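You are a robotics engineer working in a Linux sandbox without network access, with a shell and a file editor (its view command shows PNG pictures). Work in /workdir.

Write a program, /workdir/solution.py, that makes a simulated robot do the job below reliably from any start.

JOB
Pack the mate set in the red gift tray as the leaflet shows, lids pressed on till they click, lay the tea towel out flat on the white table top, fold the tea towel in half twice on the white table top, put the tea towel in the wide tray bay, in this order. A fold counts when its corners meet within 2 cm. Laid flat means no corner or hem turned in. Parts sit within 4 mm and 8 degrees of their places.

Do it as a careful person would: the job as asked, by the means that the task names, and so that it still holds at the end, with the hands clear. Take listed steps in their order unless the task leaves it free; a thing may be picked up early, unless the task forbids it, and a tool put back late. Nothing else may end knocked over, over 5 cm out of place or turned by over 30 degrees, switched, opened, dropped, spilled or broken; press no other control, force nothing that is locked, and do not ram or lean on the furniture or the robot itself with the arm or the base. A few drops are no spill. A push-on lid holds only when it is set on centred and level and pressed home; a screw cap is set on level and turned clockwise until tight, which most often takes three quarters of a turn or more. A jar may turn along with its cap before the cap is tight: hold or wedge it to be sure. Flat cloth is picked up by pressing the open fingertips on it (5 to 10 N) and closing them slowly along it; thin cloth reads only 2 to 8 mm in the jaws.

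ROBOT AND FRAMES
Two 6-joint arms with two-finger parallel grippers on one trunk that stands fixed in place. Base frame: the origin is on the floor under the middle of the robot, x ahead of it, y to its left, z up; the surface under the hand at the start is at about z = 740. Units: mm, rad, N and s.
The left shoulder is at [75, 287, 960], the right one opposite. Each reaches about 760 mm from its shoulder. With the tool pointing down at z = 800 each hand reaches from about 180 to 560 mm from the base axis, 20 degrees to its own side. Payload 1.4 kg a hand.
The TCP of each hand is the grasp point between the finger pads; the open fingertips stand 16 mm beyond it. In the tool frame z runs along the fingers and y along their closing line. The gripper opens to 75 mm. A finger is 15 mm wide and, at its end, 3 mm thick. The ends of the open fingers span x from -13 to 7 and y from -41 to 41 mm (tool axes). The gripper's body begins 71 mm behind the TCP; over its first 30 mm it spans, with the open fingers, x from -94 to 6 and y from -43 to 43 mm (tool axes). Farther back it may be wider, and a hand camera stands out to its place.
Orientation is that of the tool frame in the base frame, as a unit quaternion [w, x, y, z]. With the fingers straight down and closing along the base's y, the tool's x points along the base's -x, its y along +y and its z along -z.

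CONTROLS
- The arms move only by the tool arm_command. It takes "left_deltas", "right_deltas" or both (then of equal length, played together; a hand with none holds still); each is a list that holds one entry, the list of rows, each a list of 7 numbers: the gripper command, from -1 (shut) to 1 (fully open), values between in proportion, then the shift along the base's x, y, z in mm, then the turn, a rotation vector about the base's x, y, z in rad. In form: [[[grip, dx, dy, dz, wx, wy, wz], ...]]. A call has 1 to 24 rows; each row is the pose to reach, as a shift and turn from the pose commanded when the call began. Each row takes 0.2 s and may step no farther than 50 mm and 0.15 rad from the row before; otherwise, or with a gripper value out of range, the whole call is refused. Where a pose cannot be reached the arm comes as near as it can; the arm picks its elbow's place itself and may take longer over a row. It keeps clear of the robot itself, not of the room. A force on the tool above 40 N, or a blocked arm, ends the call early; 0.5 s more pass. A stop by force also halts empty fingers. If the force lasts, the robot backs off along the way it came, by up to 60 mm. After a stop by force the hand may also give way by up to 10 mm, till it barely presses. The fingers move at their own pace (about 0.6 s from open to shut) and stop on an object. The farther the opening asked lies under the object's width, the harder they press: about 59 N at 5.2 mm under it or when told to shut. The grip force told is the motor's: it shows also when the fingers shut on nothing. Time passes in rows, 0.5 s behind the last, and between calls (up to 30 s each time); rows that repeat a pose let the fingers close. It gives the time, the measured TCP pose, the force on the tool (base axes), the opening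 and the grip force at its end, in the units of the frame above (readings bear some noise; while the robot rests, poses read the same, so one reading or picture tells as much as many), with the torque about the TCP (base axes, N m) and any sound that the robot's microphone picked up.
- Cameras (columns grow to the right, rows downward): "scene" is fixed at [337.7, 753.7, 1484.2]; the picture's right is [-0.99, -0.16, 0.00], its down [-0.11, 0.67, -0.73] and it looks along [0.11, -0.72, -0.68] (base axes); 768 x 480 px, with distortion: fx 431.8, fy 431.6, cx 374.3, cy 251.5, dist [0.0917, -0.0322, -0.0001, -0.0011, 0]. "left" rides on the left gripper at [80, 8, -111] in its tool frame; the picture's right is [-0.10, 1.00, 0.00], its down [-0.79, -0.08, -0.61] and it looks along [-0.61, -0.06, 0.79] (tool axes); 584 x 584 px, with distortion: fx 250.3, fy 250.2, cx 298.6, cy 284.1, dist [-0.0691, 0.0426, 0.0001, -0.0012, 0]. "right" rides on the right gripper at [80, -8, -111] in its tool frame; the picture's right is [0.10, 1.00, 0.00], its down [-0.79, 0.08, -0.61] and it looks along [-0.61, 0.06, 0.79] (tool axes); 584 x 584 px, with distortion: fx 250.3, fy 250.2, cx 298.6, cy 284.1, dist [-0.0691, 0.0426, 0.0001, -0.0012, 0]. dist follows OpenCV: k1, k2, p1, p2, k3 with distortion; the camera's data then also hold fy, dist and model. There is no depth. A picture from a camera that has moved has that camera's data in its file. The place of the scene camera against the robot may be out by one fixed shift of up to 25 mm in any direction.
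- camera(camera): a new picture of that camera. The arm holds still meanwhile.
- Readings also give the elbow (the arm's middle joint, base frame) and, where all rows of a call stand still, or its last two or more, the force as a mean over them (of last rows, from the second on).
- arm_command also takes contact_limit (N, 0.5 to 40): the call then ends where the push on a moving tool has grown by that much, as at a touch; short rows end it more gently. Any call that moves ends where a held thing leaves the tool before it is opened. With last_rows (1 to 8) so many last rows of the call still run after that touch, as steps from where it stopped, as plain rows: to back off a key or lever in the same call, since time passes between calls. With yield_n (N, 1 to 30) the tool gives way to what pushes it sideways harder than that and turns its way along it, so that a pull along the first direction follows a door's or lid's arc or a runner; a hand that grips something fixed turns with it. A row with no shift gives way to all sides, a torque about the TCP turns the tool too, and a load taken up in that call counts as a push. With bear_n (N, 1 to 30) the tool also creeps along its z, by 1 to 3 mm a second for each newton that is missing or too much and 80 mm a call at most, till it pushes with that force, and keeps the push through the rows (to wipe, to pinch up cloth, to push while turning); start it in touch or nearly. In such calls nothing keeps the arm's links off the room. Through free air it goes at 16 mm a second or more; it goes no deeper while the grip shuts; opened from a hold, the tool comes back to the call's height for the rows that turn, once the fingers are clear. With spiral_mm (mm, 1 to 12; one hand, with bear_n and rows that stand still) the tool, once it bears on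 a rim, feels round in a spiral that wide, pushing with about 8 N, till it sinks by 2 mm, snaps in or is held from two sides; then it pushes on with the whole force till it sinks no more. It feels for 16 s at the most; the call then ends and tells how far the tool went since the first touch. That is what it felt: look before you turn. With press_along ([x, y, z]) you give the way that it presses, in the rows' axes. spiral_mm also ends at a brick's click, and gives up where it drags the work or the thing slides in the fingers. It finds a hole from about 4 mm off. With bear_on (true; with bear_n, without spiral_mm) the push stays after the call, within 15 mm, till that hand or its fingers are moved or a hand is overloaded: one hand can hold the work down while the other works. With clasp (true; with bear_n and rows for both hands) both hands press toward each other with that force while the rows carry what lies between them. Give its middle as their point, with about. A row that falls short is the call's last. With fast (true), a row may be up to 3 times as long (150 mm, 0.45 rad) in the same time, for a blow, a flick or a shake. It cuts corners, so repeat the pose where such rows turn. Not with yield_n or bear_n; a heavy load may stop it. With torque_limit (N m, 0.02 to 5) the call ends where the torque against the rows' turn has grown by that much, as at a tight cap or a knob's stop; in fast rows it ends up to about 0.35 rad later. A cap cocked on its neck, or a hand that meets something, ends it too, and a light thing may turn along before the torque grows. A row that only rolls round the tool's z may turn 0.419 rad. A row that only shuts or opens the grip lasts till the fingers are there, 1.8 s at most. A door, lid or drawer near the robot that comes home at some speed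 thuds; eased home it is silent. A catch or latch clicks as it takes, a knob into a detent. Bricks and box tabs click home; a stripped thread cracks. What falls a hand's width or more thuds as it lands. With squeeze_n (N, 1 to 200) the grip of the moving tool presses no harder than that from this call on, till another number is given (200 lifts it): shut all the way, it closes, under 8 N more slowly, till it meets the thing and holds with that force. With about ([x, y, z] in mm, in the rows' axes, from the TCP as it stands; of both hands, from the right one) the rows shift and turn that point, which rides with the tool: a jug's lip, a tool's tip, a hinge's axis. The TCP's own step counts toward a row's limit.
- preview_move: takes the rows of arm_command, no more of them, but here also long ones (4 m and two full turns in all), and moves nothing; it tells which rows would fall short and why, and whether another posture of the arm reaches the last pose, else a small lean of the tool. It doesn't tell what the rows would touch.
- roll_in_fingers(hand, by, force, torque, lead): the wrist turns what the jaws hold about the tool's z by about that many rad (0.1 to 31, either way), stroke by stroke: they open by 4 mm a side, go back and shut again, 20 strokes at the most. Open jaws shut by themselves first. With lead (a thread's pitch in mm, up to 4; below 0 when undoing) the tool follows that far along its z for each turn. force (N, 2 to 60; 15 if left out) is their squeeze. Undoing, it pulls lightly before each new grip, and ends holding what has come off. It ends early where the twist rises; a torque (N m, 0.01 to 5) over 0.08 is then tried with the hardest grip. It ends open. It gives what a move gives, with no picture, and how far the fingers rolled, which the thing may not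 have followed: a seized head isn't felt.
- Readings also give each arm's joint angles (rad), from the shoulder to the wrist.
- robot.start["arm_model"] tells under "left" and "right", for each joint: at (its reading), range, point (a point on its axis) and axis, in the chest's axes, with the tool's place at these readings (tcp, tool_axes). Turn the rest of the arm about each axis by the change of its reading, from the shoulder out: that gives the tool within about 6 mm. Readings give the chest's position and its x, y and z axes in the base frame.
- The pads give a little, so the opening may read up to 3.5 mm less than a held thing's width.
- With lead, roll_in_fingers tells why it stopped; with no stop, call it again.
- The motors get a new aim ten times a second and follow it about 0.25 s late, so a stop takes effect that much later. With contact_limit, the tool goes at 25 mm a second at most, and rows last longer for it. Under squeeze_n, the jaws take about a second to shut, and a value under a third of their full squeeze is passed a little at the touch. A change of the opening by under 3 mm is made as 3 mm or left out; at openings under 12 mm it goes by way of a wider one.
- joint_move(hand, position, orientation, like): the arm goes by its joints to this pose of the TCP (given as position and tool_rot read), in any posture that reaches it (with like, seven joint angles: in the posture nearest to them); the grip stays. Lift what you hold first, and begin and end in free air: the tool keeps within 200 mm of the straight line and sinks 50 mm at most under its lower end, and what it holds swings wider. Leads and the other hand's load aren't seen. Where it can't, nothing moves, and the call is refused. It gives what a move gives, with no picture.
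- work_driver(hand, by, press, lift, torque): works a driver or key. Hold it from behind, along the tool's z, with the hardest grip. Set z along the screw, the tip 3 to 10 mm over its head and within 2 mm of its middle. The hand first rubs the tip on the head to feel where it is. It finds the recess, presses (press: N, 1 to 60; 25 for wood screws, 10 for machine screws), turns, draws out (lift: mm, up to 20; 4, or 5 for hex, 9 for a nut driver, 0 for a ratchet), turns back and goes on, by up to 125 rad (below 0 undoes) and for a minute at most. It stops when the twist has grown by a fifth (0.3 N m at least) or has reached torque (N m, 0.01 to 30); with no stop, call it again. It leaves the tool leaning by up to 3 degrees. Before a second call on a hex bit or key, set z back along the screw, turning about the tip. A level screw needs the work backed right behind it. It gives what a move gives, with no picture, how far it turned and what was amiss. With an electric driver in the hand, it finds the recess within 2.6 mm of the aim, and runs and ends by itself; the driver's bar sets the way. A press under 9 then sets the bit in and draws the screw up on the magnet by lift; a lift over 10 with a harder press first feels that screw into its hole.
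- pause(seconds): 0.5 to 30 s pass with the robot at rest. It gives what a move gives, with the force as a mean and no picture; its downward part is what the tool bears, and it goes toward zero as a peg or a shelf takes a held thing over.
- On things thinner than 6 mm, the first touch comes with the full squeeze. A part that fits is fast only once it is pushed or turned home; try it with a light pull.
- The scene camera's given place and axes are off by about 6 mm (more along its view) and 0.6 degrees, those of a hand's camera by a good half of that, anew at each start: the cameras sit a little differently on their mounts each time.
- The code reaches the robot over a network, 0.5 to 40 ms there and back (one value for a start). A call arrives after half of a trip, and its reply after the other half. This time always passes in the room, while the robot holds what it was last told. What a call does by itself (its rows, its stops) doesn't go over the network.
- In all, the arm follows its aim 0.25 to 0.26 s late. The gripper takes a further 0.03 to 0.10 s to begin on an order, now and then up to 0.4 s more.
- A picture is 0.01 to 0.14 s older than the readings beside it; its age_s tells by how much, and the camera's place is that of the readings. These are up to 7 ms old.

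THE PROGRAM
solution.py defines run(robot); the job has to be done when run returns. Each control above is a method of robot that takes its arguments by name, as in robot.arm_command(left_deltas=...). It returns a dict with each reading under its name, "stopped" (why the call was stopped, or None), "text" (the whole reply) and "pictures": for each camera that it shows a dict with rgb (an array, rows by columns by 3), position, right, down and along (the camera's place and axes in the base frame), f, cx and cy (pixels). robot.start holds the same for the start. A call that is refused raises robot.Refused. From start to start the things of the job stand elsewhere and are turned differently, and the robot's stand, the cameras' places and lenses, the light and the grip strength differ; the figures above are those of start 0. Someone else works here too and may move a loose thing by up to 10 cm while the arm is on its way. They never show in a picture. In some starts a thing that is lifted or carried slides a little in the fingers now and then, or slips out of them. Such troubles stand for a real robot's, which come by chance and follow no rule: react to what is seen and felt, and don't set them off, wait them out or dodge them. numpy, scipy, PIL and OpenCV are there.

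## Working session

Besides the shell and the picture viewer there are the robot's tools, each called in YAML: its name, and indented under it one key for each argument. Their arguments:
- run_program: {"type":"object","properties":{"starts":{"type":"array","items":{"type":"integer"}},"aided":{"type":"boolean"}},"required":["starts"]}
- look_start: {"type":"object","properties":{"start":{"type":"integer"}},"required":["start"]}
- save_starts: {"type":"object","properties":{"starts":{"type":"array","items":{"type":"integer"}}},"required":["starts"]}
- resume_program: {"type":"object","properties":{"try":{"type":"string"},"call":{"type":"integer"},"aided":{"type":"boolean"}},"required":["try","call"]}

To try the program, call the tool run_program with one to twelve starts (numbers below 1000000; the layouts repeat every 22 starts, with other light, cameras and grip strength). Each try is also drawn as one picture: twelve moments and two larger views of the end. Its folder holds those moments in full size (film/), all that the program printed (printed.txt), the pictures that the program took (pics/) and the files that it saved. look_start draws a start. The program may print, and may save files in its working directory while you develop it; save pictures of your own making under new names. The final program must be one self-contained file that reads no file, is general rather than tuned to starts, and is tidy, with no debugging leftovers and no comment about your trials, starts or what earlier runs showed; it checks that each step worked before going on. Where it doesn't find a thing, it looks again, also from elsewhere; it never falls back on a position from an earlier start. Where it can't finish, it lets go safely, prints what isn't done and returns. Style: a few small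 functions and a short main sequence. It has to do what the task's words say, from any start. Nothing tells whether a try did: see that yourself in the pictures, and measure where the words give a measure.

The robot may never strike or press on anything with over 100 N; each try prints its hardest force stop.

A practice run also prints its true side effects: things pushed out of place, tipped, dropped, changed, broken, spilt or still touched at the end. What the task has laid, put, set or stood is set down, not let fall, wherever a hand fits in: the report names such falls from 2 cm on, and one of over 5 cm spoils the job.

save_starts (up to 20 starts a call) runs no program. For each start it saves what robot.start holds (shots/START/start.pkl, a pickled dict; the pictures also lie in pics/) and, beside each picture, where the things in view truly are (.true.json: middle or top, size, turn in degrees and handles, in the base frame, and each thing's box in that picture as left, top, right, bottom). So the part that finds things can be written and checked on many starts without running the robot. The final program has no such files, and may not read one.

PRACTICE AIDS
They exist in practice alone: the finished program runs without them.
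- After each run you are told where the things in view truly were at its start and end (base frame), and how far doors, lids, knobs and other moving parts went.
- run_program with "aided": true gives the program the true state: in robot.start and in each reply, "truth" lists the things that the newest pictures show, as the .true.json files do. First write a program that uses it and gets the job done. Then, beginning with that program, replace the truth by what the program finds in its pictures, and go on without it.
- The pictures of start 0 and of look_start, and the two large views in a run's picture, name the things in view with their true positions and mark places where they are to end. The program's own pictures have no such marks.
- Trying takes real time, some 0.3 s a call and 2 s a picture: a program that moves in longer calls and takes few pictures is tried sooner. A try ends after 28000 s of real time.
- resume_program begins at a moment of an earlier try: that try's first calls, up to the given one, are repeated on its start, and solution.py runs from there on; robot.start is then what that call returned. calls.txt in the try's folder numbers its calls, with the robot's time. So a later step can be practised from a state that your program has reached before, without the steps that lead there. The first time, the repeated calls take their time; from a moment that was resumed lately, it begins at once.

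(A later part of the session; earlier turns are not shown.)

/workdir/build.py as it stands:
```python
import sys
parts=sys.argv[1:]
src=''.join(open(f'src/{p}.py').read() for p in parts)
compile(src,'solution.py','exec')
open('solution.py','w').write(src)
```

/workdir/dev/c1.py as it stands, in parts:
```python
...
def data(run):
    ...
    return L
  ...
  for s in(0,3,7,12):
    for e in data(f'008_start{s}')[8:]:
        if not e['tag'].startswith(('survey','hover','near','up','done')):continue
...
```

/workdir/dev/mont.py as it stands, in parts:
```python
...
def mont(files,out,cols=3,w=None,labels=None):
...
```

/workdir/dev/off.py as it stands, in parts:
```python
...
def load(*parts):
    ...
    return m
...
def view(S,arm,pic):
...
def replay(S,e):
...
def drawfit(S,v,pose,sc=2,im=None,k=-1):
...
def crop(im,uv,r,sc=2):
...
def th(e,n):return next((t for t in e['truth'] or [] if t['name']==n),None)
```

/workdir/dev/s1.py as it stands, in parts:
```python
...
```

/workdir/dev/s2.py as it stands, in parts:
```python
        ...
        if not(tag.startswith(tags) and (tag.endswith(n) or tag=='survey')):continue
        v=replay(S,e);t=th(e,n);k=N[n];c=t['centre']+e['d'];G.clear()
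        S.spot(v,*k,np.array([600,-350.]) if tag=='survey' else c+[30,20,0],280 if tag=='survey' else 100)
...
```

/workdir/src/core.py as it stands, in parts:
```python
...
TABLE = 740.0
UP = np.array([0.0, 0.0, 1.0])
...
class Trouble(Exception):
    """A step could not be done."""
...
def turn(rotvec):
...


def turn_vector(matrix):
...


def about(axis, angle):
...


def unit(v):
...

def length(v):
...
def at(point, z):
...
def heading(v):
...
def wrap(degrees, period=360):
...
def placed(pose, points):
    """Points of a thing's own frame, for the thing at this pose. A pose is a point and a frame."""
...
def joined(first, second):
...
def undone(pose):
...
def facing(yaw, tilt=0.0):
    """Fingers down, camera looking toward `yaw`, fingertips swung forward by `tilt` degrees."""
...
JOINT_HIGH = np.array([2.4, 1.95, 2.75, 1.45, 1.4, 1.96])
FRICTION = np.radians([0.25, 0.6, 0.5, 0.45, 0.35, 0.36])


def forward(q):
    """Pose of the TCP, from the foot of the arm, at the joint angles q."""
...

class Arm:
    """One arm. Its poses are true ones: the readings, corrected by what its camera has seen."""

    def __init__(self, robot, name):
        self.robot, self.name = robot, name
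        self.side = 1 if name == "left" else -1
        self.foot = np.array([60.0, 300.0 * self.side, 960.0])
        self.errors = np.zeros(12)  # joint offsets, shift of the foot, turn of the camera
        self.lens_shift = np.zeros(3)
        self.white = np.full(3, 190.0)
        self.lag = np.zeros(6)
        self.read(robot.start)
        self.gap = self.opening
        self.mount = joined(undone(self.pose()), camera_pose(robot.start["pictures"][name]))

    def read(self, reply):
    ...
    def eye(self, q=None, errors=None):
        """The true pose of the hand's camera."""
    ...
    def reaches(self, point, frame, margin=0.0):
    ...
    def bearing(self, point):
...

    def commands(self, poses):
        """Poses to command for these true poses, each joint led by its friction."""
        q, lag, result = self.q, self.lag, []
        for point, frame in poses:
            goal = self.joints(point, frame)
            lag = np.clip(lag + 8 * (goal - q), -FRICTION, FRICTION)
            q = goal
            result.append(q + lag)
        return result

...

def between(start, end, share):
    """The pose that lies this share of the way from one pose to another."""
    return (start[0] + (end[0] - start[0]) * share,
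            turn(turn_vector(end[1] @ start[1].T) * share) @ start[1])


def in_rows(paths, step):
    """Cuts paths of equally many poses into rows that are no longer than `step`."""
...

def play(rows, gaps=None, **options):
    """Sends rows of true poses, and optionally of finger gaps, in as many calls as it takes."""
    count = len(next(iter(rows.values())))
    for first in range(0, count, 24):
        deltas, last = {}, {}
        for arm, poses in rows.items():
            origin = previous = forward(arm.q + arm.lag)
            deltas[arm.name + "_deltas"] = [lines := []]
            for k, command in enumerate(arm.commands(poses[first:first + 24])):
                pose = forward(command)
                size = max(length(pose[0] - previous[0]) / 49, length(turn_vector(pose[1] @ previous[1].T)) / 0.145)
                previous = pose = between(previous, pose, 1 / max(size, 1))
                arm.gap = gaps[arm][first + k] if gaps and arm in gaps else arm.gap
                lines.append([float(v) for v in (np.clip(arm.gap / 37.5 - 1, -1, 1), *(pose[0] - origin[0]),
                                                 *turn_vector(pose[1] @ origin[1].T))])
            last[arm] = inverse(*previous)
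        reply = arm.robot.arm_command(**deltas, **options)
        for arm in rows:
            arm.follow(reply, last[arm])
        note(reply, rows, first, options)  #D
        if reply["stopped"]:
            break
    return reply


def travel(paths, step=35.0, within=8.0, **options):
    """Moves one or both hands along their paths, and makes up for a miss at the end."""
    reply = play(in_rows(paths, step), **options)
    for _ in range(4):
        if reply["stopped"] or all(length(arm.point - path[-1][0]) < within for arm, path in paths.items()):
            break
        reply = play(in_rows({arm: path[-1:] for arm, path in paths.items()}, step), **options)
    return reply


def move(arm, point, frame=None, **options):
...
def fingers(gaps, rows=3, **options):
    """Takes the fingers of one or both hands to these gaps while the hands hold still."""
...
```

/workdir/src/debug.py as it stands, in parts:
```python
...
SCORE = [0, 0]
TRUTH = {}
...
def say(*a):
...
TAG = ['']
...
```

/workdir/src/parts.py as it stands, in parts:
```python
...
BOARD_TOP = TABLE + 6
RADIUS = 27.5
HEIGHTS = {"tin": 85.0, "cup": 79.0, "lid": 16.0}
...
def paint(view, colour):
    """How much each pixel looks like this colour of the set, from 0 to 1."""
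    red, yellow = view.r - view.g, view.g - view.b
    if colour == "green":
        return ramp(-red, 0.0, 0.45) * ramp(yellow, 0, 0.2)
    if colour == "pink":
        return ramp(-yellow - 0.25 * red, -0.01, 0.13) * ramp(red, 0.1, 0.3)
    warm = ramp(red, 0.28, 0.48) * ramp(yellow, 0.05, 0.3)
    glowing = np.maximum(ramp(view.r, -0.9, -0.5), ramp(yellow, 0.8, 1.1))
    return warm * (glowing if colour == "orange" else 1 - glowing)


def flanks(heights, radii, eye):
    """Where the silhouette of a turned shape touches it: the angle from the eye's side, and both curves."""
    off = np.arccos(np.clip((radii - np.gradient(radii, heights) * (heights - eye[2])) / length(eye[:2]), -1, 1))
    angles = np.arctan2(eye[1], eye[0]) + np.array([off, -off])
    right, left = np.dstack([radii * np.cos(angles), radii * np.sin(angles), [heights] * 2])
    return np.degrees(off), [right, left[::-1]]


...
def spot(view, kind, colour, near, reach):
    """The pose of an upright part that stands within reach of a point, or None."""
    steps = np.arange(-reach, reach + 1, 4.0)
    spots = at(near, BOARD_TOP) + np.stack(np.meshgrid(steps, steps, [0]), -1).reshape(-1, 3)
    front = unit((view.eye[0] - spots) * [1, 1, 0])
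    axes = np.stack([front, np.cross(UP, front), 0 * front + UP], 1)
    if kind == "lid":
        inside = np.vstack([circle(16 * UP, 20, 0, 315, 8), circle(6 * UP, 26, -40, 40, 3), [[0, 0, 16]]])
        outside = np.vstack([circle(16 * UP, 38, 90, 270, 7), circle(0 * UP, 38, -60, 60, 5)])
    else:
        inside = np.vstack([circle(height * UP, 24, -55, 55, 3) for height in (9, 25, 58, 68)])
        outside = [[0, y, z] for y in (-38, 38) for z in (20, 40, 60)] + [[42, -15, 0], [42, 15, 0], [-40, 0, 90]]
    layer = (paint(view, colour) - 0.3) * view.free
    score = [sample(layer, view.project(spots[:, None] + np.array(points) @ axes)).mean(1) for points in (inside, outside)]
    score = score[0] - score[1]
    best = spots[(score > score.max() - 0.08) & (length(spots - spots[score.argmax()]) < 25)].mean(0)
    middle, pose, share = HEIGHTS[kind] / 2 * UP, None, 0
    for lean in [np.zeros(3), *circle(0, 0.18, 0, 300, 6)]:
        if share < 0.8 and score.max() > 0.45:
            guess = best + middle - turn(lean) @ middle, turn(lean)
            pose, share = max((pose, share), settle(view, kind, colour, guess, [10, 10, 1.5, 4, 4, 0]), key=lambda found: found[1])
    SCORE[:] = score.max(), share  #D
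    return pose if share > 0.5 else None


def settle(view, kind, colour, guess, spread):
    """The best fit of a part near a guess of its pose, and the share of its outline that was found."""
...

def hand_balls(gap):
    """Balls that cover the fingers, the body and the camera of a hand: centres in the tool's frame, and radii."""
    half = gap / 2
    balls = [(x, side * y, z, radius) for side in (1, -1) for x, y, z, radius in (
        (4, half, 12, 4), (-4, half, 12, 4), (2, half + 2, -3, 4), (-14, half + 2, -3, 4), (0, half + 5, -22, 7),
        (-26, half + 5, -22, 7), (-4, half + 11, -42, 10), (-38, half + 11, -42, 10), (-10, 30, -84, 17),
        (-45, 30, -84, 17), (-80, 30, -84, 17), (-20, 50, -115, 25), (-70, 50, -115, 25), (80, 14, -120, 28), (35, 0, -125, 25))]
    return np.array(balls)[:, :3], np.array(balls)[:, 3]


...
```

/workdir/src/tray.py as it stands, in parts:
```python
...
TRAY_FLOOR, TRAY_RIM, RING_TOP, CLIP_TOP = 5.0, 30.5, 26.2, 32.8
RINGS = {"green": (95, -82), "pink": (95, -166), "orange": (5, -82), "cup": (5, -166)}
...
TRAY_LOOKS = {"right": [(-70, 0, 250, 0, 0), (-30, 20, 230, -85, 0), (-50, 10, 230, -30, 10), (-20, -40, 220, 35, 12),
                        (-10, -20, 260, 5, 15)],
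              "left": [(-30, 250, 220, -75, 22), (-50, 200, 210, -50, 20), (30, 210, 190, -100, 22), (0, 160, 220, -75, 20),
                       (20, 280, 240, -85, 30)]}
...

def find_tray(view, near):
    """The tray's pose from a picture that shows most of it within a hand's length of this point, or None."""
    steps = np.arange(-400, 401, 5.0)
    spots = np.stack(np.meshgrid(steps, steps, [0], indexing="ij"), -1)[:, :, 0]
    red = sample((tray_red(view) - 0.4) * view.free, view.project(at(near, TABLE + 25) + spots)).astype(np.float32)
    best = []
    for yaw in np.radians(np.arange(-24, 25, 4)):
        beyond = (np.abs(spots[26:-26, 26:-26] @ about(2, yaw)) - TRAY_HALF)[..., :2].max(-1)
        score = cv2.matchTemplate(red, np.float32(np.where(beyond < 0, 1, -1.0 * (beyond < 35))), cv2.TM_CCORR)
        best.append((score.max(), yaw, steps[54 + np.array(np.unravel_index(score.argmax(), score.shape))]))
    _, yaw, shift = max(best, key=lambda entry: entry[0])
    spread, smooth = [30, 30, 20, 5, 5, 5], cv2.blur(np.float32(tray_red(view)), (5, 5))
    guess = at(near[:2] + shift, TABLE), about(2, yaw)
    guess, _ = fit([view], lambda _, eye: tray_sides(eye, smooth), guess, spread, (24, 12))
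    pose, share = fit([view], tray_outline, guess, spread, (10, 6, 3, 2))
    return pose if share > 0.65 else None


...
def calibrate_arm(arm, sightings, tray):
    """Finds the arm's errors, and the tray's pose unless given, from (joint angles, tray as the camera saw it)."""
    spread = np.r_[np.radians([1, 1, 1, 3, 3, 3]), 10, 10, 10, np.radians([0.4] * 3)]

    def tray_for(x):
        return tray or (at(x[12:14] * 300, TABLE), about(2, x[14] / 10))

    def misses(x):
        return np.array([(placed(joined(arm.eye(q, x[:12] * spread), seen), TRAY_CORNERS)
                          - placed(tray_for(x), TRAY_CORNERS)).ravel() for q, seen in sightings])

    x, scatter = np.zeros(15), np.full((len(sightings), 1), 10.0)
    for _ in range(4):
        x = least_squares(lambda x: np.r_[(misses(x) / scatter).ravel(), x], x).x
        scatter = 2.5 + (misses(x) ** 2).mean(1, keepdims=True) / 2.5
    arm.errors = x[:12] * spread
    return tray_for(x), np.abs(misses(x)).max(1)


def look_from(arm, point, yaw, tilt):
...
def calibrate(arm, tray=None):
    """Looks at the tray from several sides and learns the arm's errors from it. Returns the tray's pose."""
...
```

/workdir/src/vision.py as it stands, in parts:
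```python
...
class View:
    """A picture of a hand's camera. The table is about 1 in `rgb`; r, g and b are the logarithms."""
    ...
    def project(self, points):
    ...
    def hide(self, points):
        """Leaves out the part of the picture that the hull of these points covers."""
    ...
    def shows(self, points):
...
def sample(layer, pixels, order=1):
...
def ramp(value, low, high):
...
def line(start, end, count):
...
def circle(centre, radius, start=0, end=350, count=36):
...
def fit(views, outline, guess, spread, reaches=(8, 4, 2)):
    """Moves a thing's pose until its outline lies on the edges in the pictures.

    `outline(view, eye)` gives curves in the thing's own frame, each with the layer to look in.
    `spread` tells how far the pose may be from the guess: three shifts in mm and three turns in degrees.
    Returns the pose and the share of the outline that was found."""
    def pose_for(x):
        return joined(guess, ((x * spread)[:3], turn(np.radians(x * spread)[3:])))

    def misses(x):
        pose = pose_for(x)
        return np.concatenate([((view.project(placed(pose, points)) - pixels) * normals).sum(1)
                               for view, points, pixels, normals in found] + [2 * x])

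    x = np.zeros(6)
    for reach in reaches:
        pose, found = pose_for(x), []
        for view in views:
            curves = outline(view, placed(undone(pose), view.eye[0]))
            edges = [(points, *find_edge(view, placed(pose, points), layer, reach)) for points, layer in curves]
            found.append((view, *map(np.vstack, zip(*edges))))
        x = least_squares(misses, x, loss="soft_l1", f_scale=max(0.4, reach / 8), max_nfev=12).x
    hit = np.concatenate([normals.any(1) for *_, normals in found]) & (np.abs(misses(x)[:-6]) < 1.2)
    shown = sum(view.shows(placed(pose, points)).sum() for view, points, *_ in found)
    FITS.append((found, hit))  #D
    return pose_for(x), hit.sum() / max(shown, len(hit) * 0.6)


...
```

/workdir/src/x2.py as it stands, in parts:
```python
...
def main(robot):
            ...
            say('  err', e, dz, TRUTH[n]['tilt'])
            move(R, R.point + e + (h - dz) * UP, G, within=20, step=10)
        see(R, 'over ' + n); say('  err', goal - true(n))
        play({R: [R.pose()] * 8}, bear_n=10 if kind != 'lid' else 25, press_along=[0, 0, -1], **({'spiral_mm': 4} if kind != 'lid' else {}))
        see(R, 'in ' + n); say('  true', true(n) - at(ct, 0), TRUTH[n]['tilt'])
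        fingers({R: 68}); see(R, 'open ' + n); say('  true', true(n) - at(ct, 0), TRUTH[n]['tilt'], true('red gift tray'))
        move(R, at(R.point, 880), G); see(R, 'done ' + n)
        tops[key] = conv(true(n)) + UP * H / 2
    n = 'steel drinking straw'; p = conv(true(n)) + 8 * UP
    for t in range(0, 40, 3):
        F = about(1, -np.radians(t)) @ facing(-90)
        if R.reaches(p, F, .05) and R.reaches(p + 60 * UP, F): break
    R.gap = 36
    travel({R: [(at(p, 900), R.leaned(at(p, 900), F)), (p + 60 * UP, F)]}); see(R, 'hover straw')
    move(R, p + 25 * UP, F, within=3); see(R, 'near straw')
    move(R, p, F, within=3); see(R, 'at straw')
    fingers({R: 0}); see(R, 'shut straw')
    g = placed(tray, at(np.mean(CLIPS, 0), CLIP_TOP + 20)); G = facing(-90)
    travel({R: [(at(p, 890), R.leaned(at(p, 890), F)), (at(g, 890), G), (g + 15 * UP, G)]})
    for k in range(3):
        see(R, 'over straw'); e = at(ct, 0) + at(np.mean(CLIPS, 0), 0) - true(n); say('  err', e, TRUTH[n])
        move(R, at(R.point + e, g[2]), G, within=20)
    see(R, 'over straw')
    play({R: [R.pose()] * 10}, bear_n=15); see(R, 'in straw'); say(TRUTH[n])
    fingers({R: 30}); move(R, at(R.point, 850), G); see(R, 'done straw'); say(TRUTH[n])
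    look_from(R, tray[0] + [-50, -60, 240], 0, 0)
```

View /workdir/v/a.png

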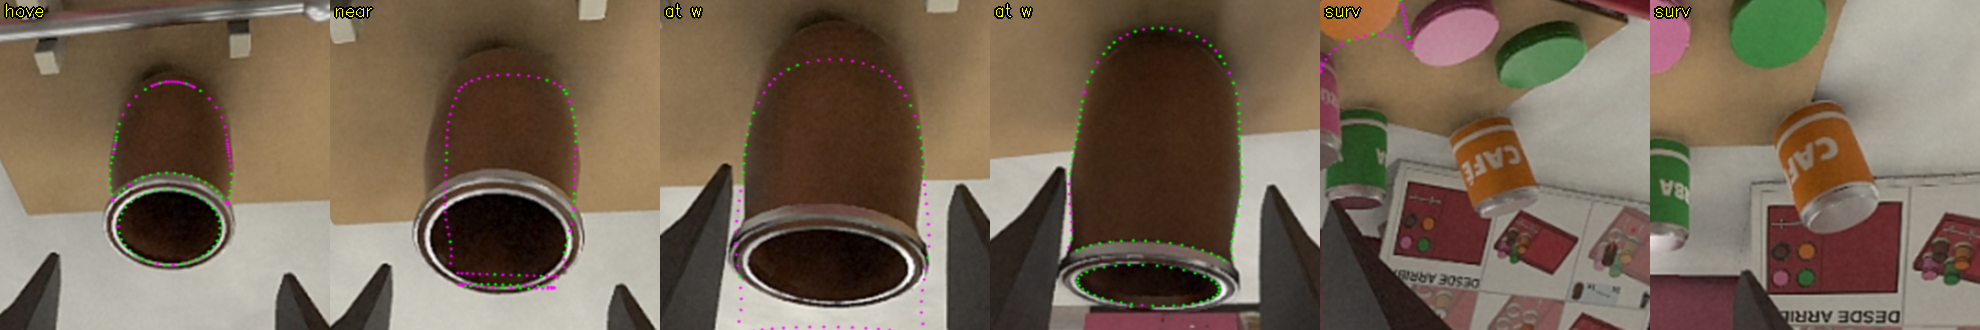

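```bash
cd /workdir; python3 - <<'E'
s=open('src/parts.py').read()
a=s.index("    warm = ramp(red");b=s.index("def flanks")
s=s[:a]+'''    if colour == "cup":
        return ramp(-view.g, 0.95, 1.25) * ramp(yellow, 0.05, 0.3) * ramp(red, 0.1, 0.3) * ramp(-view.r, 0.5, 0.8)
    return ramp(red, 0.28, 0.48) * ramp(yellow, 0.05, 0.3) * np.maximum(ramp(view.r, -0.9, -0.5), ramp(yellow, 0.8, 1.1))


'''+s[b:]
a=s.index("    score = score[0] - score[1]");b=s.index("    SCORE[:]")
s=s[:a]+'''    score, peaks = score[0] - score[1], []
    while len(peaks) < 3 and score.max() > 0.3:
        apart = length(spots - spots[score.argmax()])
        peaks.append(spots[(score > score.max() - 0.08) & (apart < 25)].mean(0))
        score[apart < 40] = 0
    middle, pose, share = HEIGHTS[kind] / 2 * UP, None, 0
    for lean in [np.zeros(3), *circle(0, 0.18, 0, 300, 6)]:
        for peak in peaks:
            if share < 0.8:
                guess = peak + middle - turn(lean) @ middle, turn(lean)
                found = settle(view, kind, colour, guess, [10, 10, 1.5, 4, 4, 0])
                if found[1] > share and found[0][1][2, 2] > 0.95 and abs(found[0][0][2] - BOARD_TOP) < 12:
                    pose, share = found
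'''+s[b:]
s=s.replace("SCORE[:] = score.max(), share","SCORE[:] = len(peaks), share")
open('src/parts.py','w').write(s)
E
cd dev; time python3 s1.py
```

```text
('tin', 'green') [0.48, 0.89]
('tin', 'pink') [0.84, 0.89]
('tin', 'orange') [0.88, 0.92]
('cup', 'cup') [0.72, 0.89]
('lid', 'green') [0.8, 0.87]
('lid', 'pink') [0.83, 0.94]
('lid', 'orange') [0.81, 0.91]
8
real	0m50.963s
user	0m49.401s
sys	0m1.473s
```

```bash
cd /workdir; python3 - <<'E'
s=open('src/core.py').read()
s=s.replace('''FRICTION = np.radians([0.25, 0.6, 0.5, 0.45, 0.35, 0.36])
''','''STIFFNESS = np.array([50.0, 75, 80, 10, 5, 5]) * 1000  # N mm per rad
''')
s=s.replace('''class Arm:''','''def friction(q):
    """How far each joint stays behind its command."""
    return np.radians([0.22, max(0.52, 0.0018 * (length(forward(q)[0][:2]) - 40)), 0.48, 0.43, 0.33, 0.33])


def give(q):
    """How far each joint gives way to a push of 1 N from below."""
    return np.array([forward(q + step)[0][2] - forward(q)[0][2] for step in np.eye(6) * 0.001]) * 1000 / STIFFNESS


class Arm:''')
a=s.index("    def commands(self");b=s.index("def between")
s=s[:a]+'''    def commands(self, poses, pushes):
        """Joint angles to command for these true poses and downward pushes, each joint led by its friction."""
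        q, lag, result = self.q + self.strain, self.lag - self.strain, []
        for pose, push in zip(poses, pushes):
            goal = self.joints(*pose)
            self.strain = -push * give(goal) if push else np.zeros(6)
            lag = np.clip(lag + 8 * (goal + self.strain - q), -friction(goal), friction(goal))
            q = goal + self.strain
            result.append(q + lag)
        return result

    def follow(self, reply, command, touching):
        """Takes in a reply and keeps track of how far the command leads each joint."""
        before = self.q
        self.read(reply)
        self.lag, moved, band = command - self.q, self.q - before, friction(self.q)
        if reply["stopped"] or not touching:
            self.lag = np.where(np.abs(moved) > 0.004, band * np.sign(moved), np.clip(self.lag, -band, band))
            self.strain = np.zeros(6)


'''+s[b:]
s=s.replace("        self.lag = np.zeros(6)\n","        self.lag = self.strain = np.zeros(6)\n")
s=s.replace('''def play(rows, gaps=None, **options):
    """Sends rows of true poses, and optionally of finger gaps, in as many calls as it takes."""
    count = len(next(iter(rows.values())))
''','''def play(rows, gaps=None, pushes=None, **options):
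    """Sends rows of true poses, optionally with finger gaps and downward pushes, in as many calls as it takes."""
    count = len(next(iter(rows.values())))
    touching, pushes = pushes is not None, np.zeros(count) + (0 if pushes is None else pushes)
''')
s=s.replace("arm.commands(poses[first:first + 24])","arm.commands(poses[first:first + 24], pushes[first:])")
s=s.replace("arm.follow(reply, last[arm])","arm.follow(reply, last[arm], touching)")
s=s.replace('''    reply = play(in_rows(paths, step), **options)
    for _ in range(4):
        if reply["stopped"] or all(length(arm.point - path[-1][0]) < within for arm, path in paths.items()):
            break
        reply = play(in_rows({arm: path[-1:] for arm, path in paths.items()}, step), **options)
    return reply
''','''    for _ in range(4):
        reply = play({arm: rows + rows[-1:] for arm, rows in in_rows(paths, step).items()}, **options)
        paths = {arm: path[-1:] for arm, path in paths.items()}
        if reply["stopped"] or all(length(arm.point - path[0][0]) < within for arm, path in paths.items()):
            break
    return reply
''')
s+='''

def ease(*arms):
    """Takes the push off hands that press on something."""
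    return play({arm: [arm.pose()] * 4 for arm in arms}, pushes=0)
'''
open('src/core.py','w').write(s)
s=open('src/vision.py').read()
s=s.replace("max(shown, len(hit) * 0.6)","max(shown, min(len(hit) * 0.6, 100))")
open('src/vision.py','w').write(s)
s=open('src/parts.py').read()
s=s[:s.index("def hand_balls")]
s+='''def steel(view):
    return -1.5 * np.minimum(np.abs(view.r - view.b), 0.6)


def straw_outline(view, eye):
    """The straw lies along its x, with the bulb at the positive end."""
    across, layer = unit(np.cross(eye, [1, 0, 0])) * np.sign(eye[2]), steel(view)
    angles = np.radians(np.linspace(-125, 125, 22))[:, None]
    bulb = [66.5, 0, 0] + 11 * np.cos(angles) * [1, 0, 0] + 7.2 * np.sin(angles) * across
    return [(line([-74, 0, 0], [52, 0, 0], 24)[::side] - side * 3.8 * across, layer) for side in (1, -1)] + [(bulb, layer)]


def spot_straw(view, near, reach):
    """The pose of the straw if it lies within reach of a point and at about that height, or None."""
    steps = np.arange(-reach - 100, reach + 101, 2.0)
    spots = np.stack(np.meshgrid(steps, steps, [0], indexing="ij"), -1)[:, :, 0]
    grey = np.float32(sample((steel(view) + 0.45) * view.free, view.project(near + spots)))
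    inner, best = spots[reach // 2:-(reach // 2), reach // 2:-(reach // 2)], []
    for yaw in np.radians(np.arange(0, 360, 4)):
        x, y = np.moveaxis((inner @ about(2, yaw))[..., :2], 2, 0)
        beyond = np.minimum(np.hypot(np.maximum(np.abs(x) - 74, 0), y) - 3.5, np.hypot(np.maximum(np.abs(x - 66) - 4, 0), y) - 7)
        weights = (beyond < 0) / (beyond < 0).sum() - (np.abs(beyond - 5) < 3) / (np.abs(beyond - 5) < 3).sum()
        score = cv2.matchTemplate(grey, np.float32(weights), cv2.TM_CCORR)
        best.append((score.max(), yaw, steps[50 + np.array(np.unravel_index(score.argmax(), score.shape))]))
    best.sort(key=lambda entry: -entry[0])
    guesses = [(near + at(shift, 0), about(2, yaw + flip)) for _, yaw, shift in best[:2] for flip in (0, np.pi)]
    pose, share = max((fit([view], straw_outline, guess, [6, 6, 1, 0, 1, 4], (8, 4, 2)) for guess in guesses),
                      key=lambda found: found[1])
    SCORE[:] = best[0][0], share  #D
    return pose if share > 0.5 and best[0][0] > 0.25 else None
'''
open('src/parts.py','w').write(s)
E
cat > src/pack.py <<'E'


# ---------------------------------------------------------------- packing the set

PARTS = [(kind, colour) for kind in ("tin", "lid") for colour in ("green", "pink", "orange")] + [("cup", "cup")]
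PAD = np.array([-3.0, 0.0, 10.0])
GRIP_HEIGHTS = {"tin": 56, "cup": 47, "lid": 11}
SEAT_HEIGHTS = {"tin": TRAY_FLOOR, "cup": TRAY_FLOOR, "lid": TRAY_FLOOR + 78}
STRAW_SEAT = np.array([-90.0, -124.5, 29.0]), about(2, np.pi / 2)
SURVEY_LOOKS = [(130, 90, 230, -10, 32), (130, -100, 230, 10, 32), (90, 0, 290, 0, 25), (150, 190, 230, -20, 35),
                (150, -200, 230, 20, 35), (-40, -20, 280, 0, 8)]
HAND_BALLS = np.array([(x, side * y, z, radius) for side in (1, -1) for x, y, z, radius in (
    (4, 35, 12, 4), (-4, 35, 12, 4), (2, 37, -3, 4), (-14, 37, -3, 4), (0, 40, -22, 7), (-26, 40, -22, 7),
    (-4, 46, -42, 10), (-38, 46, -42, 10), (-10, 30, -84, 17), (-45, 30, -84, 17), (-80, 30, -84, 17),
    (-20, 50, -115, 25), (-70, 50, -115, 25), (80, 14, -120, 28), (35, 0, -125, 25), (60, 0, -70, 6), (42, 0, -35, 6))])


class Bench:
    """What is known about the tray and the parts of the set."""

    def __init__(self, arm, tray):
        self.arm, self.tray, self.poses, self.packed = arm, tray, {}, []

    def tops(self, *left_out):
        return np.reshape([placed(pose, HEIGHTS[key[0]] * UP) for key, pose in self.poses.items() if key not in left_out], (-1, 3))

    def seat(self, key, tray=None):
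        return joined(tray or self.tray, (at(RINGS[key[1]], SEAT_HEIGHTS[key[0]]), np.eye(3)))

    def look_for(self, view, keys):
        """Notes where these parts are now, as far as the picture shows them. Returns those that it shows."""
        seen = {key: spot(view, *key, *((self.poses[key][0], 130) if key in self.poses else (self.tray[0] + [200, 0, 0], 380)))
                for key in keys}
        say('look_for', {k: p and p[0] for k, p in seen.items()})  #D
        seen = {key: pose for key, pose in seen.items() if pose}
        self.poses.update(seen)
        return list(seen)

    def survey(self, keys):
        """Looks from one place after another until these parts are found."""
        for key in keys:
            self.poses.pop(key, None)
        for *offset, yaw, tilt in SURVEY_LOOKS:
            if missing := [key for key in keys if key not in self.poses]:
                self.look_for(look_from(self.arm, placed(self.tray, offset), yaw, tilt), missing)

    def tray_in(self, view):
        """The tray's pose as this picture shows it; looks from higher up if the tray has been moved."""
        for key, pose in self.poses.items():
            view.hide(placed(pose, np.vstack([circle(z * UP, RADIUS + 2.5) for z in (20 * (key in self.packed), HEIGHTS[key[0]] + 2)])))
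        pose, share = max((fit([view], tray_outline, self.tray, [8, 8, 3, 1, 1, 2], reaches) for reaches in ((10, 5, 3, 2), (24, 12, 6, 3, 2))),
                          key=lambda found: found[1])
        say('tray_in', pose[0], np.degrees(turn_vector(pose[1])), round(share, 2))  #D
        if share < 0.4:
            return None
        self.place_tray(pose)
        return pose

    def place_tray(self, pose):
        self.tray = at(pose[0], TABLE), about(2, np.radians(heading(pose[1][:, 0])))
        self.poses.update({key: self.seat(key) for key in self.packed})

    def find_tray_again(self):
        rise(self.arm, 930)
        for *offset, yaw, tilt in TRAY_LOOKS[self.arm.name]:
            if pose := find_tray(look_from(self.arm, self.tray[0] + offset + 40 * UP, yaw, tilt), self.tray[0], 0.45):
                return self.place_tray(pose)
        raise Trouble("the tray is not to be seen")


def clearance(pose, tops):
    """How far the hand and its camera's view stay from the table, the robot and parts with these tops."""
    centres = placed(pose, HAND_BALLS[:, :3])
    offsets = centres[:, None] - tops
    apart = np.hypot(np.maximum(length(offsets[..., :2]) - RADIUS, 0), np.maximum(offsets[..., 2], 0))
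    return (np.c_[apart, centres[:, 2] - TABLE + 8, centres[:, 0] - 155].min(1) - HAND_BALLS[:, 3]).min()


def handiest(arm, poses, tops):
    """Of these poses of the hand, the least awkward one that is in reach and clear of the other parts."""
    def cost(pose):
        joints = np.degrees(arm.joints(*pose))
        lean = np.degrees(np.arccos(-pose[1][2, 2]))
        return lean + 0.15 * abs(joints[5]) + 0.2 * abs(joints[4]) + 4 * max(0, 12 - clearance(pose, tops))

    poses = [(p, f) for p, f in poses if arm.reaches(p, f, 0.07) and arm.reaches(p + 50 * UP, f)]
    if not poses:
        raise Trouble(f"it is out of the {arm.name} hand's reach")
    return min(poses, key=cost)


def rise(arm, height):
    if arm.point[2] < height - 5:
        move(arm, at(arm.point, height), within=20)


def cross_to(arm, goal, tops, hanging):
    """Takes the hand, and what hangs that far below it, over the parts that stand in its way."""
    way = line(arm.point, goal[0], 20)
    in_way = length(way[:, None, :2] - tops[:, :2]).min(0) < 90
    height = max(max([TABLE + 36, *tops[in_way, 2]]) + 14 + hanging, goal[0][2])
    return travel({arm: [(at(arm.point, max(height, arm.point[2])), arm.frame), (at(goal[0], height), goal[1]), goal]})


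def grip_on(point, frame):
    return point - frame @ PAD, frame


def come_over(bench, key):
    """Brings the open hand over a part, following it if it is moved. Returns the frame for the grip, or None."""
    arm, kind = bench.arm, key[0]
    for _ in range(5):
        before = bench.poses[key]
        point = placed(before, GRIP_HEIGHTS[kind] * UP)
        frames = [facing(arm.bearing(point) + yaw, tilt) for yaw in range(-60, 61, 10) for tilt in range(0, 56, 3)]
        hand, frame = handiest(arm, [grip_on(point, frame) for frame in frames], bench.tops(key))
        hover = at(hand, before[0][2] + HEIGHTS[kind] + 45) + 20 * unit(at(frame[:, 0], 0))
        cross_to(arm, (hover, frame), bench.tops(), 20)
        TAG[0] = 'hover ' + ' '.join(key)  #D
        if key not in bench.look_for(View(arm), [other for other in bench.poses if other == key or other[0] != "lid" and other not in bench.packed]):
            return None
        if length(bench.poses[key][0] - before[0]) < 15:
            return frame
    return None


def take(bench, key):
    """Grips a part. Returns its pose in the hand, or None."""
    arm, kind = bench.arm, key[0]
    arm.gap = 72
    if (frame := come_over(bench, key)) is None:
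        return None
    for above in (HEIGHTS[kind] - GRIP_HEIGHTS[kind] + 16, 0):
        before = bench.poses[key]
        move(arm, *grip_on(placed(before, GRIP_HEIGHTS[kind] * UP) + above * UP, frame), step=15, within=4)
        TAG[0] = 'at ' + ' '.join(key)  #D
        if bench.look_for(View(arm), [key]) and length(bench.poses[key][0] - before[0]) > 15:
            return None
    move(arm, *grip_on(placed(bench.poses[key], GRIP_HEIGHTS[kind] * UP), frame), within=4)
    fingers({arm: 0}, rows=4)
    if not holds(arm):
        return None
    held = joined(undone(arm.pose()), bench.poses[key])
    held = held[0] - [0, placed(held, GRIP_HEIGHTS[kind] * UP)[1], 0], held[1]
    TAG[0] = 'shut ' + ' '.join(key)  #D
    return in_hand(View(arm), key, held, 0.55)


def holds(arm):
    return 44 < arm.opening < 60


def in_hand(view, key, held, least):
    """The pose of a held part in the hand: as the picture shows it if it does, else as it was."""
    pose, share = settle(view, *key, joined(view.hand, held), [3, 3, 2, 2, 2, 0] if key[0] == "tin" else [2, 2, 1, 1, 1, 0])
    seen = joined(undone(view.hand), pose)
    say('in_hand', seen[0], seen[0] - held[0], np.degrees(turn_vector(seen[1] @ held[1].T)), round(share, 2))  #D
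    return seen if share > least else held


def way_in(kind, seat, forward_way):
    """Poses and pushes that lead a part into its seat. A tin goes in tipped, its leading edge first."""
    if kind == "lid":
        return [((placed(seat, z * UP), seat[1]), push) for z, push in
                ((14, 0), (11, 0), (8, 0), (6, 1), (4, 3), (2, 6), (1, 10), (1, 15), (1, 20), (0, 24), (0, 28), (0, 28), (0, 28))]
    if kind == "cup":
        return [((placed(seat, z * UP), seat[1]), push) for z, push in zip(np.linspace(28, -1, 12), np.linspace(0, 3, 12))]
    steps = [(-4.5, 27, 10, 0), (-4.5, 18, 10, 0), (2, 15.5, 10, 1), (2, 12, 0, 2), (0, -1, 0, 3), (0, -1, 0, 3)]
    way = []
    for ahead, height, tip, push in [steps[0], *np.vstack([line(*pair, 5)[1:] for pair in zip(steps, steps[1:])])][:-2]:
        tipped = turn(np.cross(UP, forward_way) * np.radians(tip))
        way.append(((placed(seat, height * UP) + (RADIUS + ahead) * forward_way - tipped @ forward_way * RADIUS, tipped @ seat[1]), push))
    return way


def put_in(bench, key, held):
    """Carries a held part to its seat and puts it in. Tells whether it went home."""
    arm, kind = bench.arm, key[0]
    tops, seat = bench.tops(key, ("tin", key[1])), bench.seat(key)
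    spun = [joined((seat[0], about(2, np.radians(spin))), undone(held)) for spin in range(0, 360, 8)]
    spin = seat[1].T @ handiest(arm, spun, tops)[1] @ held[1]

    def rows_for(tray):
        seat = joined(bench.seat(key, tray), (np.zeros(3), spin))
        way = way_in(kind, seat, -unit(at(joined(seat, undone(held))[1][:, 0], 0)))
        return [joined(pose, undone(held)) for pose, _ in way], [push for _, push in way]

    for attempt in range(5):
        point, frame = rows_for(bench.tray)[0][0]
        if length((point - arm.point)[:2]) > 25:
            cross_to(arm, (point + 14 * UP, frame), bench.tops(key), arm.point[2] - joined(arm.pose(), held)[0][2] + 4)
        else:
            move(arm, at(arm.point, point[2] + 8), step=15)
        for look in range(5):
            if not holds(arm):
                return False
            TAG[0] = 'over ' + ' '.join(key)  #D
            view = View(arm)
            held = in_hand(view, key, held, 0.6 if kind == "tin" else 0.8)
            bench.poses[key] = joined(view.hand, held)
            if not (tray := bench.tray_in(view)):
                bench.find_tray_again()
                break
            rows, pushes = rows_for(tray)
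            miss = placed(rows[0], held[0]) - bench.poses[key][0]
            say('miss', miss, true_miss(key))  #D
            if look == 4 or length(miss[:2]) < 2 and abs(miss[2]) < 6:
                reply = play({arm: rows}, pushes=pushes)
                short = joined(arm.pose(), held)[0][2] - bench.seat(key, tray)[0][2]
                say('short', short)  #D
                ease(arm)
                if "snap" in reply["text"] if kind == "lid" else short < 5 and holds(arm):
                    return True
                break
            move(arm, *rows[0], step=10, within=20)
    return False


def let_go(arm, gap):
    fingers({arm: gap})
    move(arm, arm.point + 55 * UP, step=20, within=20)


def pack_part(bench, key):
    arm = bench.arm
    for _ in range(5):
        if key not in bench.poses:
            bench.survey([key])
        if key in bench.poses and (held := take(bench, key)) and put_in(bench, key, held):
            TAG[0] = 'in ' + ' '.join(key); View(arm); say('true', true_miss(key))  #D
            let_go(arm, 68)
            TAG[0] = 'done ' + ' '.join(key); View(arm); say('DONE', key, true_miss(key))  #D
            bench.packed.append(key)
            bench.poses[key] = bench.seat(key)
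            return
        if holds(arm) and arm.gap < 40:
            raise Trouble(f"the {key[1]} {key[0]} does not go home")
        let_go(arm, 72)
        bench.poses.pop(key, None)
    raise Trouble(f"the {key[1]} {key[0]} could not be picked up")


def straw_grip(arm, straw):
    """The hand's pose on the straw, with the camera over the bulb, rolled about the straw as far as reach demands."""
    frame = facing(heading(-straw[1][:, 0]))
    rolled = [turn(frame[:, 0] * np.radians(roll)) @ frame for roll in range(-40, 41, 2)]
    return handiest(arm, [grip_on(straw[0] - UP, frame) for frame in rolled], np.zeros((0, 3)))


def find_straw(bench):
    for *offset, yaw, tilt in SURVEY_LOOKS[1:] + SURVEY_LOOKS[:1]:
        view = look_from(bench.arm, placed(bench.tray, offset), yaw, tilt)
        for height in (30, 9):
            if straw := spot_straw(view, placed(bench.tray, [130, -40, height]), 300):
                return straw
    raise Trouble("the straw is not to be seen")


def take_straw(bench, straw):
    """Grips the straw. Returns its pose in the hand, or None."""
    arm = bench.arm
    arm.gap = 36
    for above in (55, 22):
        point, frame = straw_grip(arm, straw)
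        cross_to(arm, (point + above * UP, frame), bench.tops(), 20)
        TAG[0] = 'hover straw'  #D
        before, straw = straw, spot_straw(View(arm), straw[0], 60)
        say('straw', straw and straw[0], SCORE)  #D
        if not straw or above < 30 and length(straw[0] - before[0]) > 15:
            return None
    move(arm, *straw_grip(arm, straw), step=10, within=3)
    fingers({arm: 0}, rows=4)
    held = joined(undone(arm.pose()), straw)
    return (held[0] * [1, 0, 1], np.diag([1.0, -1, -1])) if arm.opening > 3 else None


def lay_straw(bench, held):
    """Lays the held straw in the clips."""
    arm = bench.arm
    point, frame = joined(joined(bench.tray, STRAW_SEAT), undone(held))
    cross_to(arm, (point + 22 * UP, frame), bench.tops(), 25)
    for look in range(5):
        if arm.opening < 3:
            return
        TAG[0] = 'over straw'  #D
        view = View(arm)
        straw, share = fit([view], straw_outline, joined(view.hand, held), [4, 0.5, 1.5, 0, 2, 0.5], (10, 4, 2))
        held = joined(undone(view.hand), straw) if share > 0.5 else held
        view.hide(placed(straw, np.vstack([circle([x, 0, 0], 8) for x in (-75, 72)])))
        point, frame = joined(joined(bench.tray_in(view) or bench.tray, STRAW_SEAT), undone(held))
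        say('miss', point - arm.point, held[0], share, true_miss('straw'))  #D
        if look and length((point - arm.point)[:2]) < 1.5:
            break
        move(arm, point + 11 * UP, frame, step=10, within=20)
    play({arm: [(point + z * UP, frame) for z in (8, 5, 2, 0, -2, -2)]}, pushes=0)
    ease(arm)


def pack_straw(bench):
    arm, straw = bench.arm, None
    for _ in range(5):
        if held := take_straw(bench, straw or find_straw(bench)):
            lay_straw(bench, held)
        let_go(arm, 30)
        TAG[0] = 'done straw'  #D
        view = View(arm)
        straw = spot_straw(view, placed(bench.tray, STRAW_SEAT[0]), 40)
        seat = joined(bench.tray_in(view) or bench.tray, STRAW_SEAT)
        say('DONE straw', straw and placed(undone(seat), straw[0]), SCORE, true_miss('straw'))  #D
        if straw and length((straw[0] - seat[0])[:2]) < 2.6 and straw[1][:, 0] @ seat[1][:, 0] > 0.997:
            return
    raise Trouble("the straw does not lie in its clips")


def pack_set(bench):
    bench.survey(PARTS)
    for key in PARTS:
        pack_part(bench, key)
    pack_straw(bench)
E
sed -i 's/def find_tray(view, near):/def find_tray(view, near, least=0.65):/; s/return pose if share > 0.65 else None/return pose if share > least else None/' src/tray.py
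cat >> src/debug.py <<'E'
NAMES = {("tin", "green"): "green yerba tin", ("tin", "pink"): "pink sugar tin", ("tin", "orange"): "orange coffee tin", ("cup", "cup"): "wooden mate cup",
         ("lid", "green"): "green tin lid", ("lid", "pink"): "pink tin lid", ("lid", "orange"): "orange tin lid", "straw": "steel drinking straw"}
def true_miss(key):
    if NAMES[key] not in TRUTH: return ''
    t, tr = TRUTH[NAMES[key]], TRUTH['red gift tray']
    P = at(tr['centre'], 740), about(2, np.radians(wrap(tr['yaw'], 90)))
    goal = STRAW_SEAT[0] if key == 'straw' else at(RINGS[key[1]], SEAT_HEIGHTS[key[0]] + HEIGHTS[key[0]] / 2)
    return f"TRUE {placed(P, goal) - t['centre']} tilt {t['tilt']} tray {tr['centre'][:2]} {tr['yaw']}"
E
cat > src/x4.py <<'E'


def main(robot):
    L, R = Arm(robot, 'left'), Arm(robot, 'right')
    TAG[0] = 'cal'
    bench = Bench(R, calibrate(R))
    move(L, [330, 250, 1020], facing(0, 10))
    TAG[0] = 'survey'
    pack_set(bench)
    TAG[0] = 'end'
    look_from(R, bench.tray[0] + [-50, -60, 240], 0, 0)
    TAG[0] = 'leaflet'
    look_from(R, np.array([500, -100, 960.]), 15, 65)
    look_from(R, np.array([540, -60, 930.]), 15, 60)
E
cat > dev/s3.py <<'E'
from c1 import *
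S=load('core','vision','tray','parts')
np.set_printoptions(precision=1)
import time
for s in(0,3,7,12):
    print()
    for e in data(f'008_start{s}')[8:]:
        tag=e['tag'];t=th(e,'steel drinking straw')
        if not(tag=='survey' or tag in('hover straw','near straw','done straw')) or not t:continue
        v=replay(S,e);c=t['centre']+e['d'];t0=time.time()
        p=S.spot_straw(v,np.array([490,-400,770.]) if tag=='survey' else c+[10,10,0],300 if tag=='survey' else 60)
        print(tag[:4],p and p[0]-c,p and round(S.heading(p[1][:,0])),'%.2f %.2f'%tuple(S.SCORE),'%.1fs'%(time.time()-t0),end=' | ')
E
python3 build.py core vision tray parts pack debug x4; cd dev; python3 s3.py
```

```text
surv [ 6.6 -0.7 -0.1] 90 0.53 0.56 0.2s | surv [-0.1 -2.8 -0.1] 88 0.40 0.59 0.2s | hove None None 0.43 0.37 0.2s | near [  0.8  -4.5 -12.1] 89 0.45 0.66 0.2s | done [-2.9 -4.6 -0.3] 90 0.58 0.76 0.2s | done [-1.6 -1.9 -0.1] 90 0.58 0.89 0.2s | 
surv [ 8.8  1.8 -0.1] 92 0.60 0.63 0.2s | surv [ 4.2 -1.  -0. ] 91 0.42 0.79 0.2s | hove None None 0.52 0.38 0.2s | near None None 0.51 0.33 0.2s | done [ -2.4 -17.3  -0. ] 94 0.47 0.64 0.2s | done None None 0.48 0.41 0.2s | 
surv None None 0.63 0.40 0.2s | surv None None 0.43 0.46 0.2s | hove None None 0.50 0.46 0.2s | near [  0.8  -0.2 -10.8] 90 0.48 0.54 0.2s | done [-2.8 -7.7 -0.2] 90 0.55 0.63 0.2s | done [-1.  -5.2 -0.1] 90 0.51 0.61 0.2s | 
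surv None None 0.56 0.47 0.2s | surv None None 0.40 0.49 0.2s | hove [-0.2 -3.5 -1.4] 89 0.51 0.53 0.2s | near [  1.9  -2.2 -18.9] 89 0.50 0.69 0.2s | done [-3.3 -6.  -0.5] 90 0.56 0.69 0.2s | done [-2.3 -2.6 -0.1] 91 0.60 0.73 0.2s | 
```

```bash
cd /workdir; python3 - <<'E'
s=open('src/parts.py').read()
a=s.index("def steel(view)");b=s.index("def straw_outline")
s=s[:a]+'''def steel(view):
    """Highest where the picture is neither the board's yellow nor, short of a mirrored gleam, the tray's red."""
    red = cv2.morphologyEx(view.r - view.g, cv2.MORPH_OPEN, np.ones((5, 5)))
    return -np.maximum(ramp(view.g - view.b, 0.05, 0.45), ramp(red, 0.25, 1.1))


'''+s[b:]
s=s.replace("(steel(view) + 0.45)","(steel(view) + 0.5)").replace("[6, 6, 1, 0, 1, 4]","[6, 6, 0.3, 0, 0.3, 4]")
open('src/parts.py','w').write(s)
s=open('dev/s3.py').read()
s=s.replace("import time","import time;ims=[];ft=S.fit;G=[]\ndef fit(*a):\n    r=ft(*a);G.append(r);return r\nS.fit=fit")
s=s.replace("t0=time.time()","G.clear()").replace(",'%.1fs'%(time.time()-t0)","")
s+="""        p=max(G,key=lambda r:r[1])[0];ft([v],S.straw_outline,p,[1e-3]*6,(2,));ims.append(crop(drawfit(S,v,p),v.project(c+[0,10,0]),110))
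mont(ims[:18],'../v/a.png',6,330)
"""
open('dev/s3.py','w').write(s)
E
cd dev; python3 s3.py
```

```text
surv [ 5.4  1.7 -0. ] 90 0.48 0.86 | surv [-0.3 -2.4 -0. ] 88 0.38 0.61 | hove [-0.9 -0.7  0. ] 90 0.46 0.83 | near [-3.3 -2.7  0. ] 90 0.47 0.83 | done [-2.9 -3.9 -0. ] 90 0.56 0.79 | done [-1.6 -1.6 -0. ] 90 0.66 0.86 | 
surv [ 8.2  2.4 -0. ] 92 0.55 0.76 | surv [ 4.1 -0.1 -0. ] 91 0.38 0.83 | hove [-0.8 -1.9 -0. ] 91 0.47 0.81 | near [-0.5 -1.8 -0. ] 91 0.48 0.77 | done [ -2.3 -17.1  -0. ] 94 0.54 0.60 | done [  1.3 -21.5  -0. ] 96 0.58 0.51 | 
surv [ 4.7  2.8 -0. ] 91 0.59 0.67 | surv [ 0.3  3.9 -0. ] 89 0.40 0.57 | hove [-0.8  0.9 -0. ] 91 0.50 0.73 | near [-0.2  1.1 -0. ] 91 0.47 0.77 | done [-2.6 -6.9 -0. ] 89 0.64 0.59 | done [-0.8 -4.8 -0. ] 90 0.64 0.60 | 
surv [ 3.5  1.8 -0. ] 90 0.50 0.81 | surv [-3.3 -2.7 -0. ] 88 0.39 0.73 | hove [-0.9 -2.6 -0. ] 89 0.51 0.80 | near [-1.6 -1.7  0. ] 90 0.49 0.86 | done [-3.1 -5.  -0. ] 90 0.56 0.66 | done [-2.3 -2.2 -0. ] 91 0.70 0.74 | 
```

View /workdir/v/a.png

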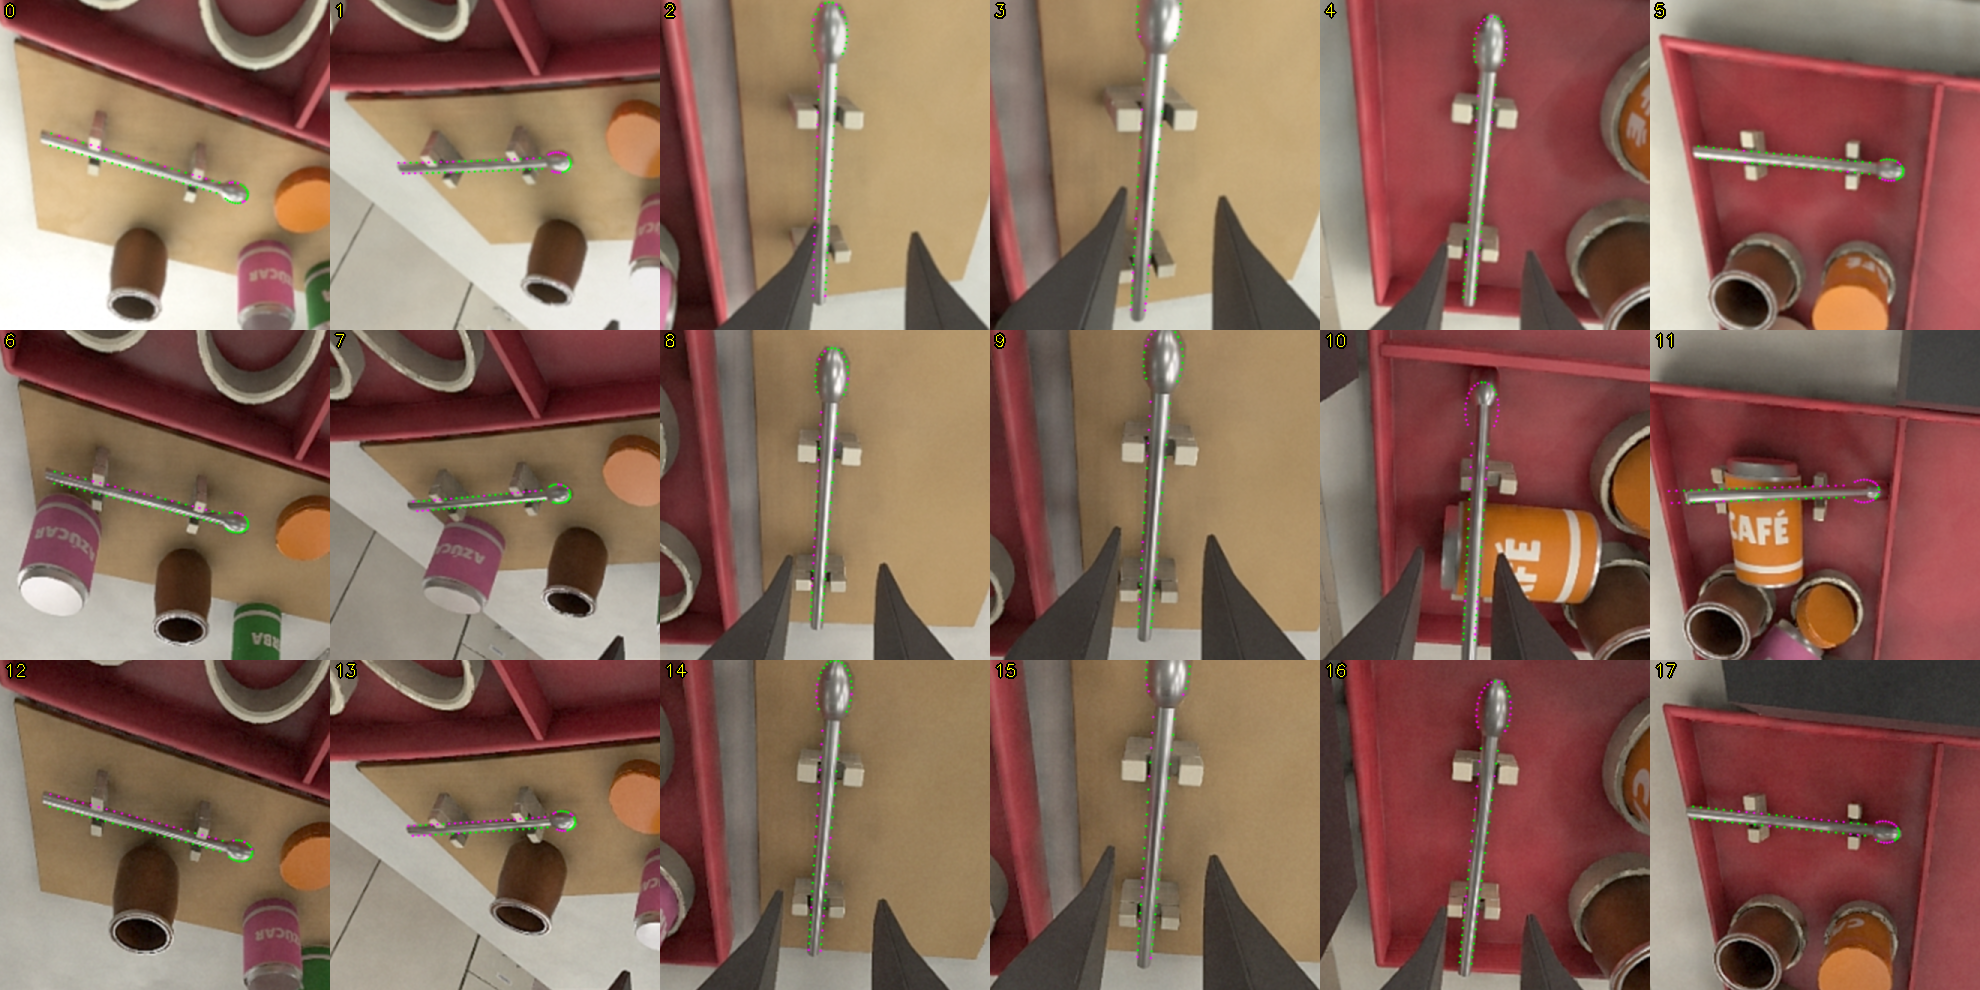

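```bash
cd /workdir; sed -i 's/7.2 \* np.sin(angles)/6.7 * np.sin(angles)/; s/share > 0.5 and best\[0\]\[0\] > 0.25/share > 0.45 and best[0][0] > 0.25/' src/parts.py; python3 build.py core vision tray parts pack debug x4
```

```text
(no output)
```

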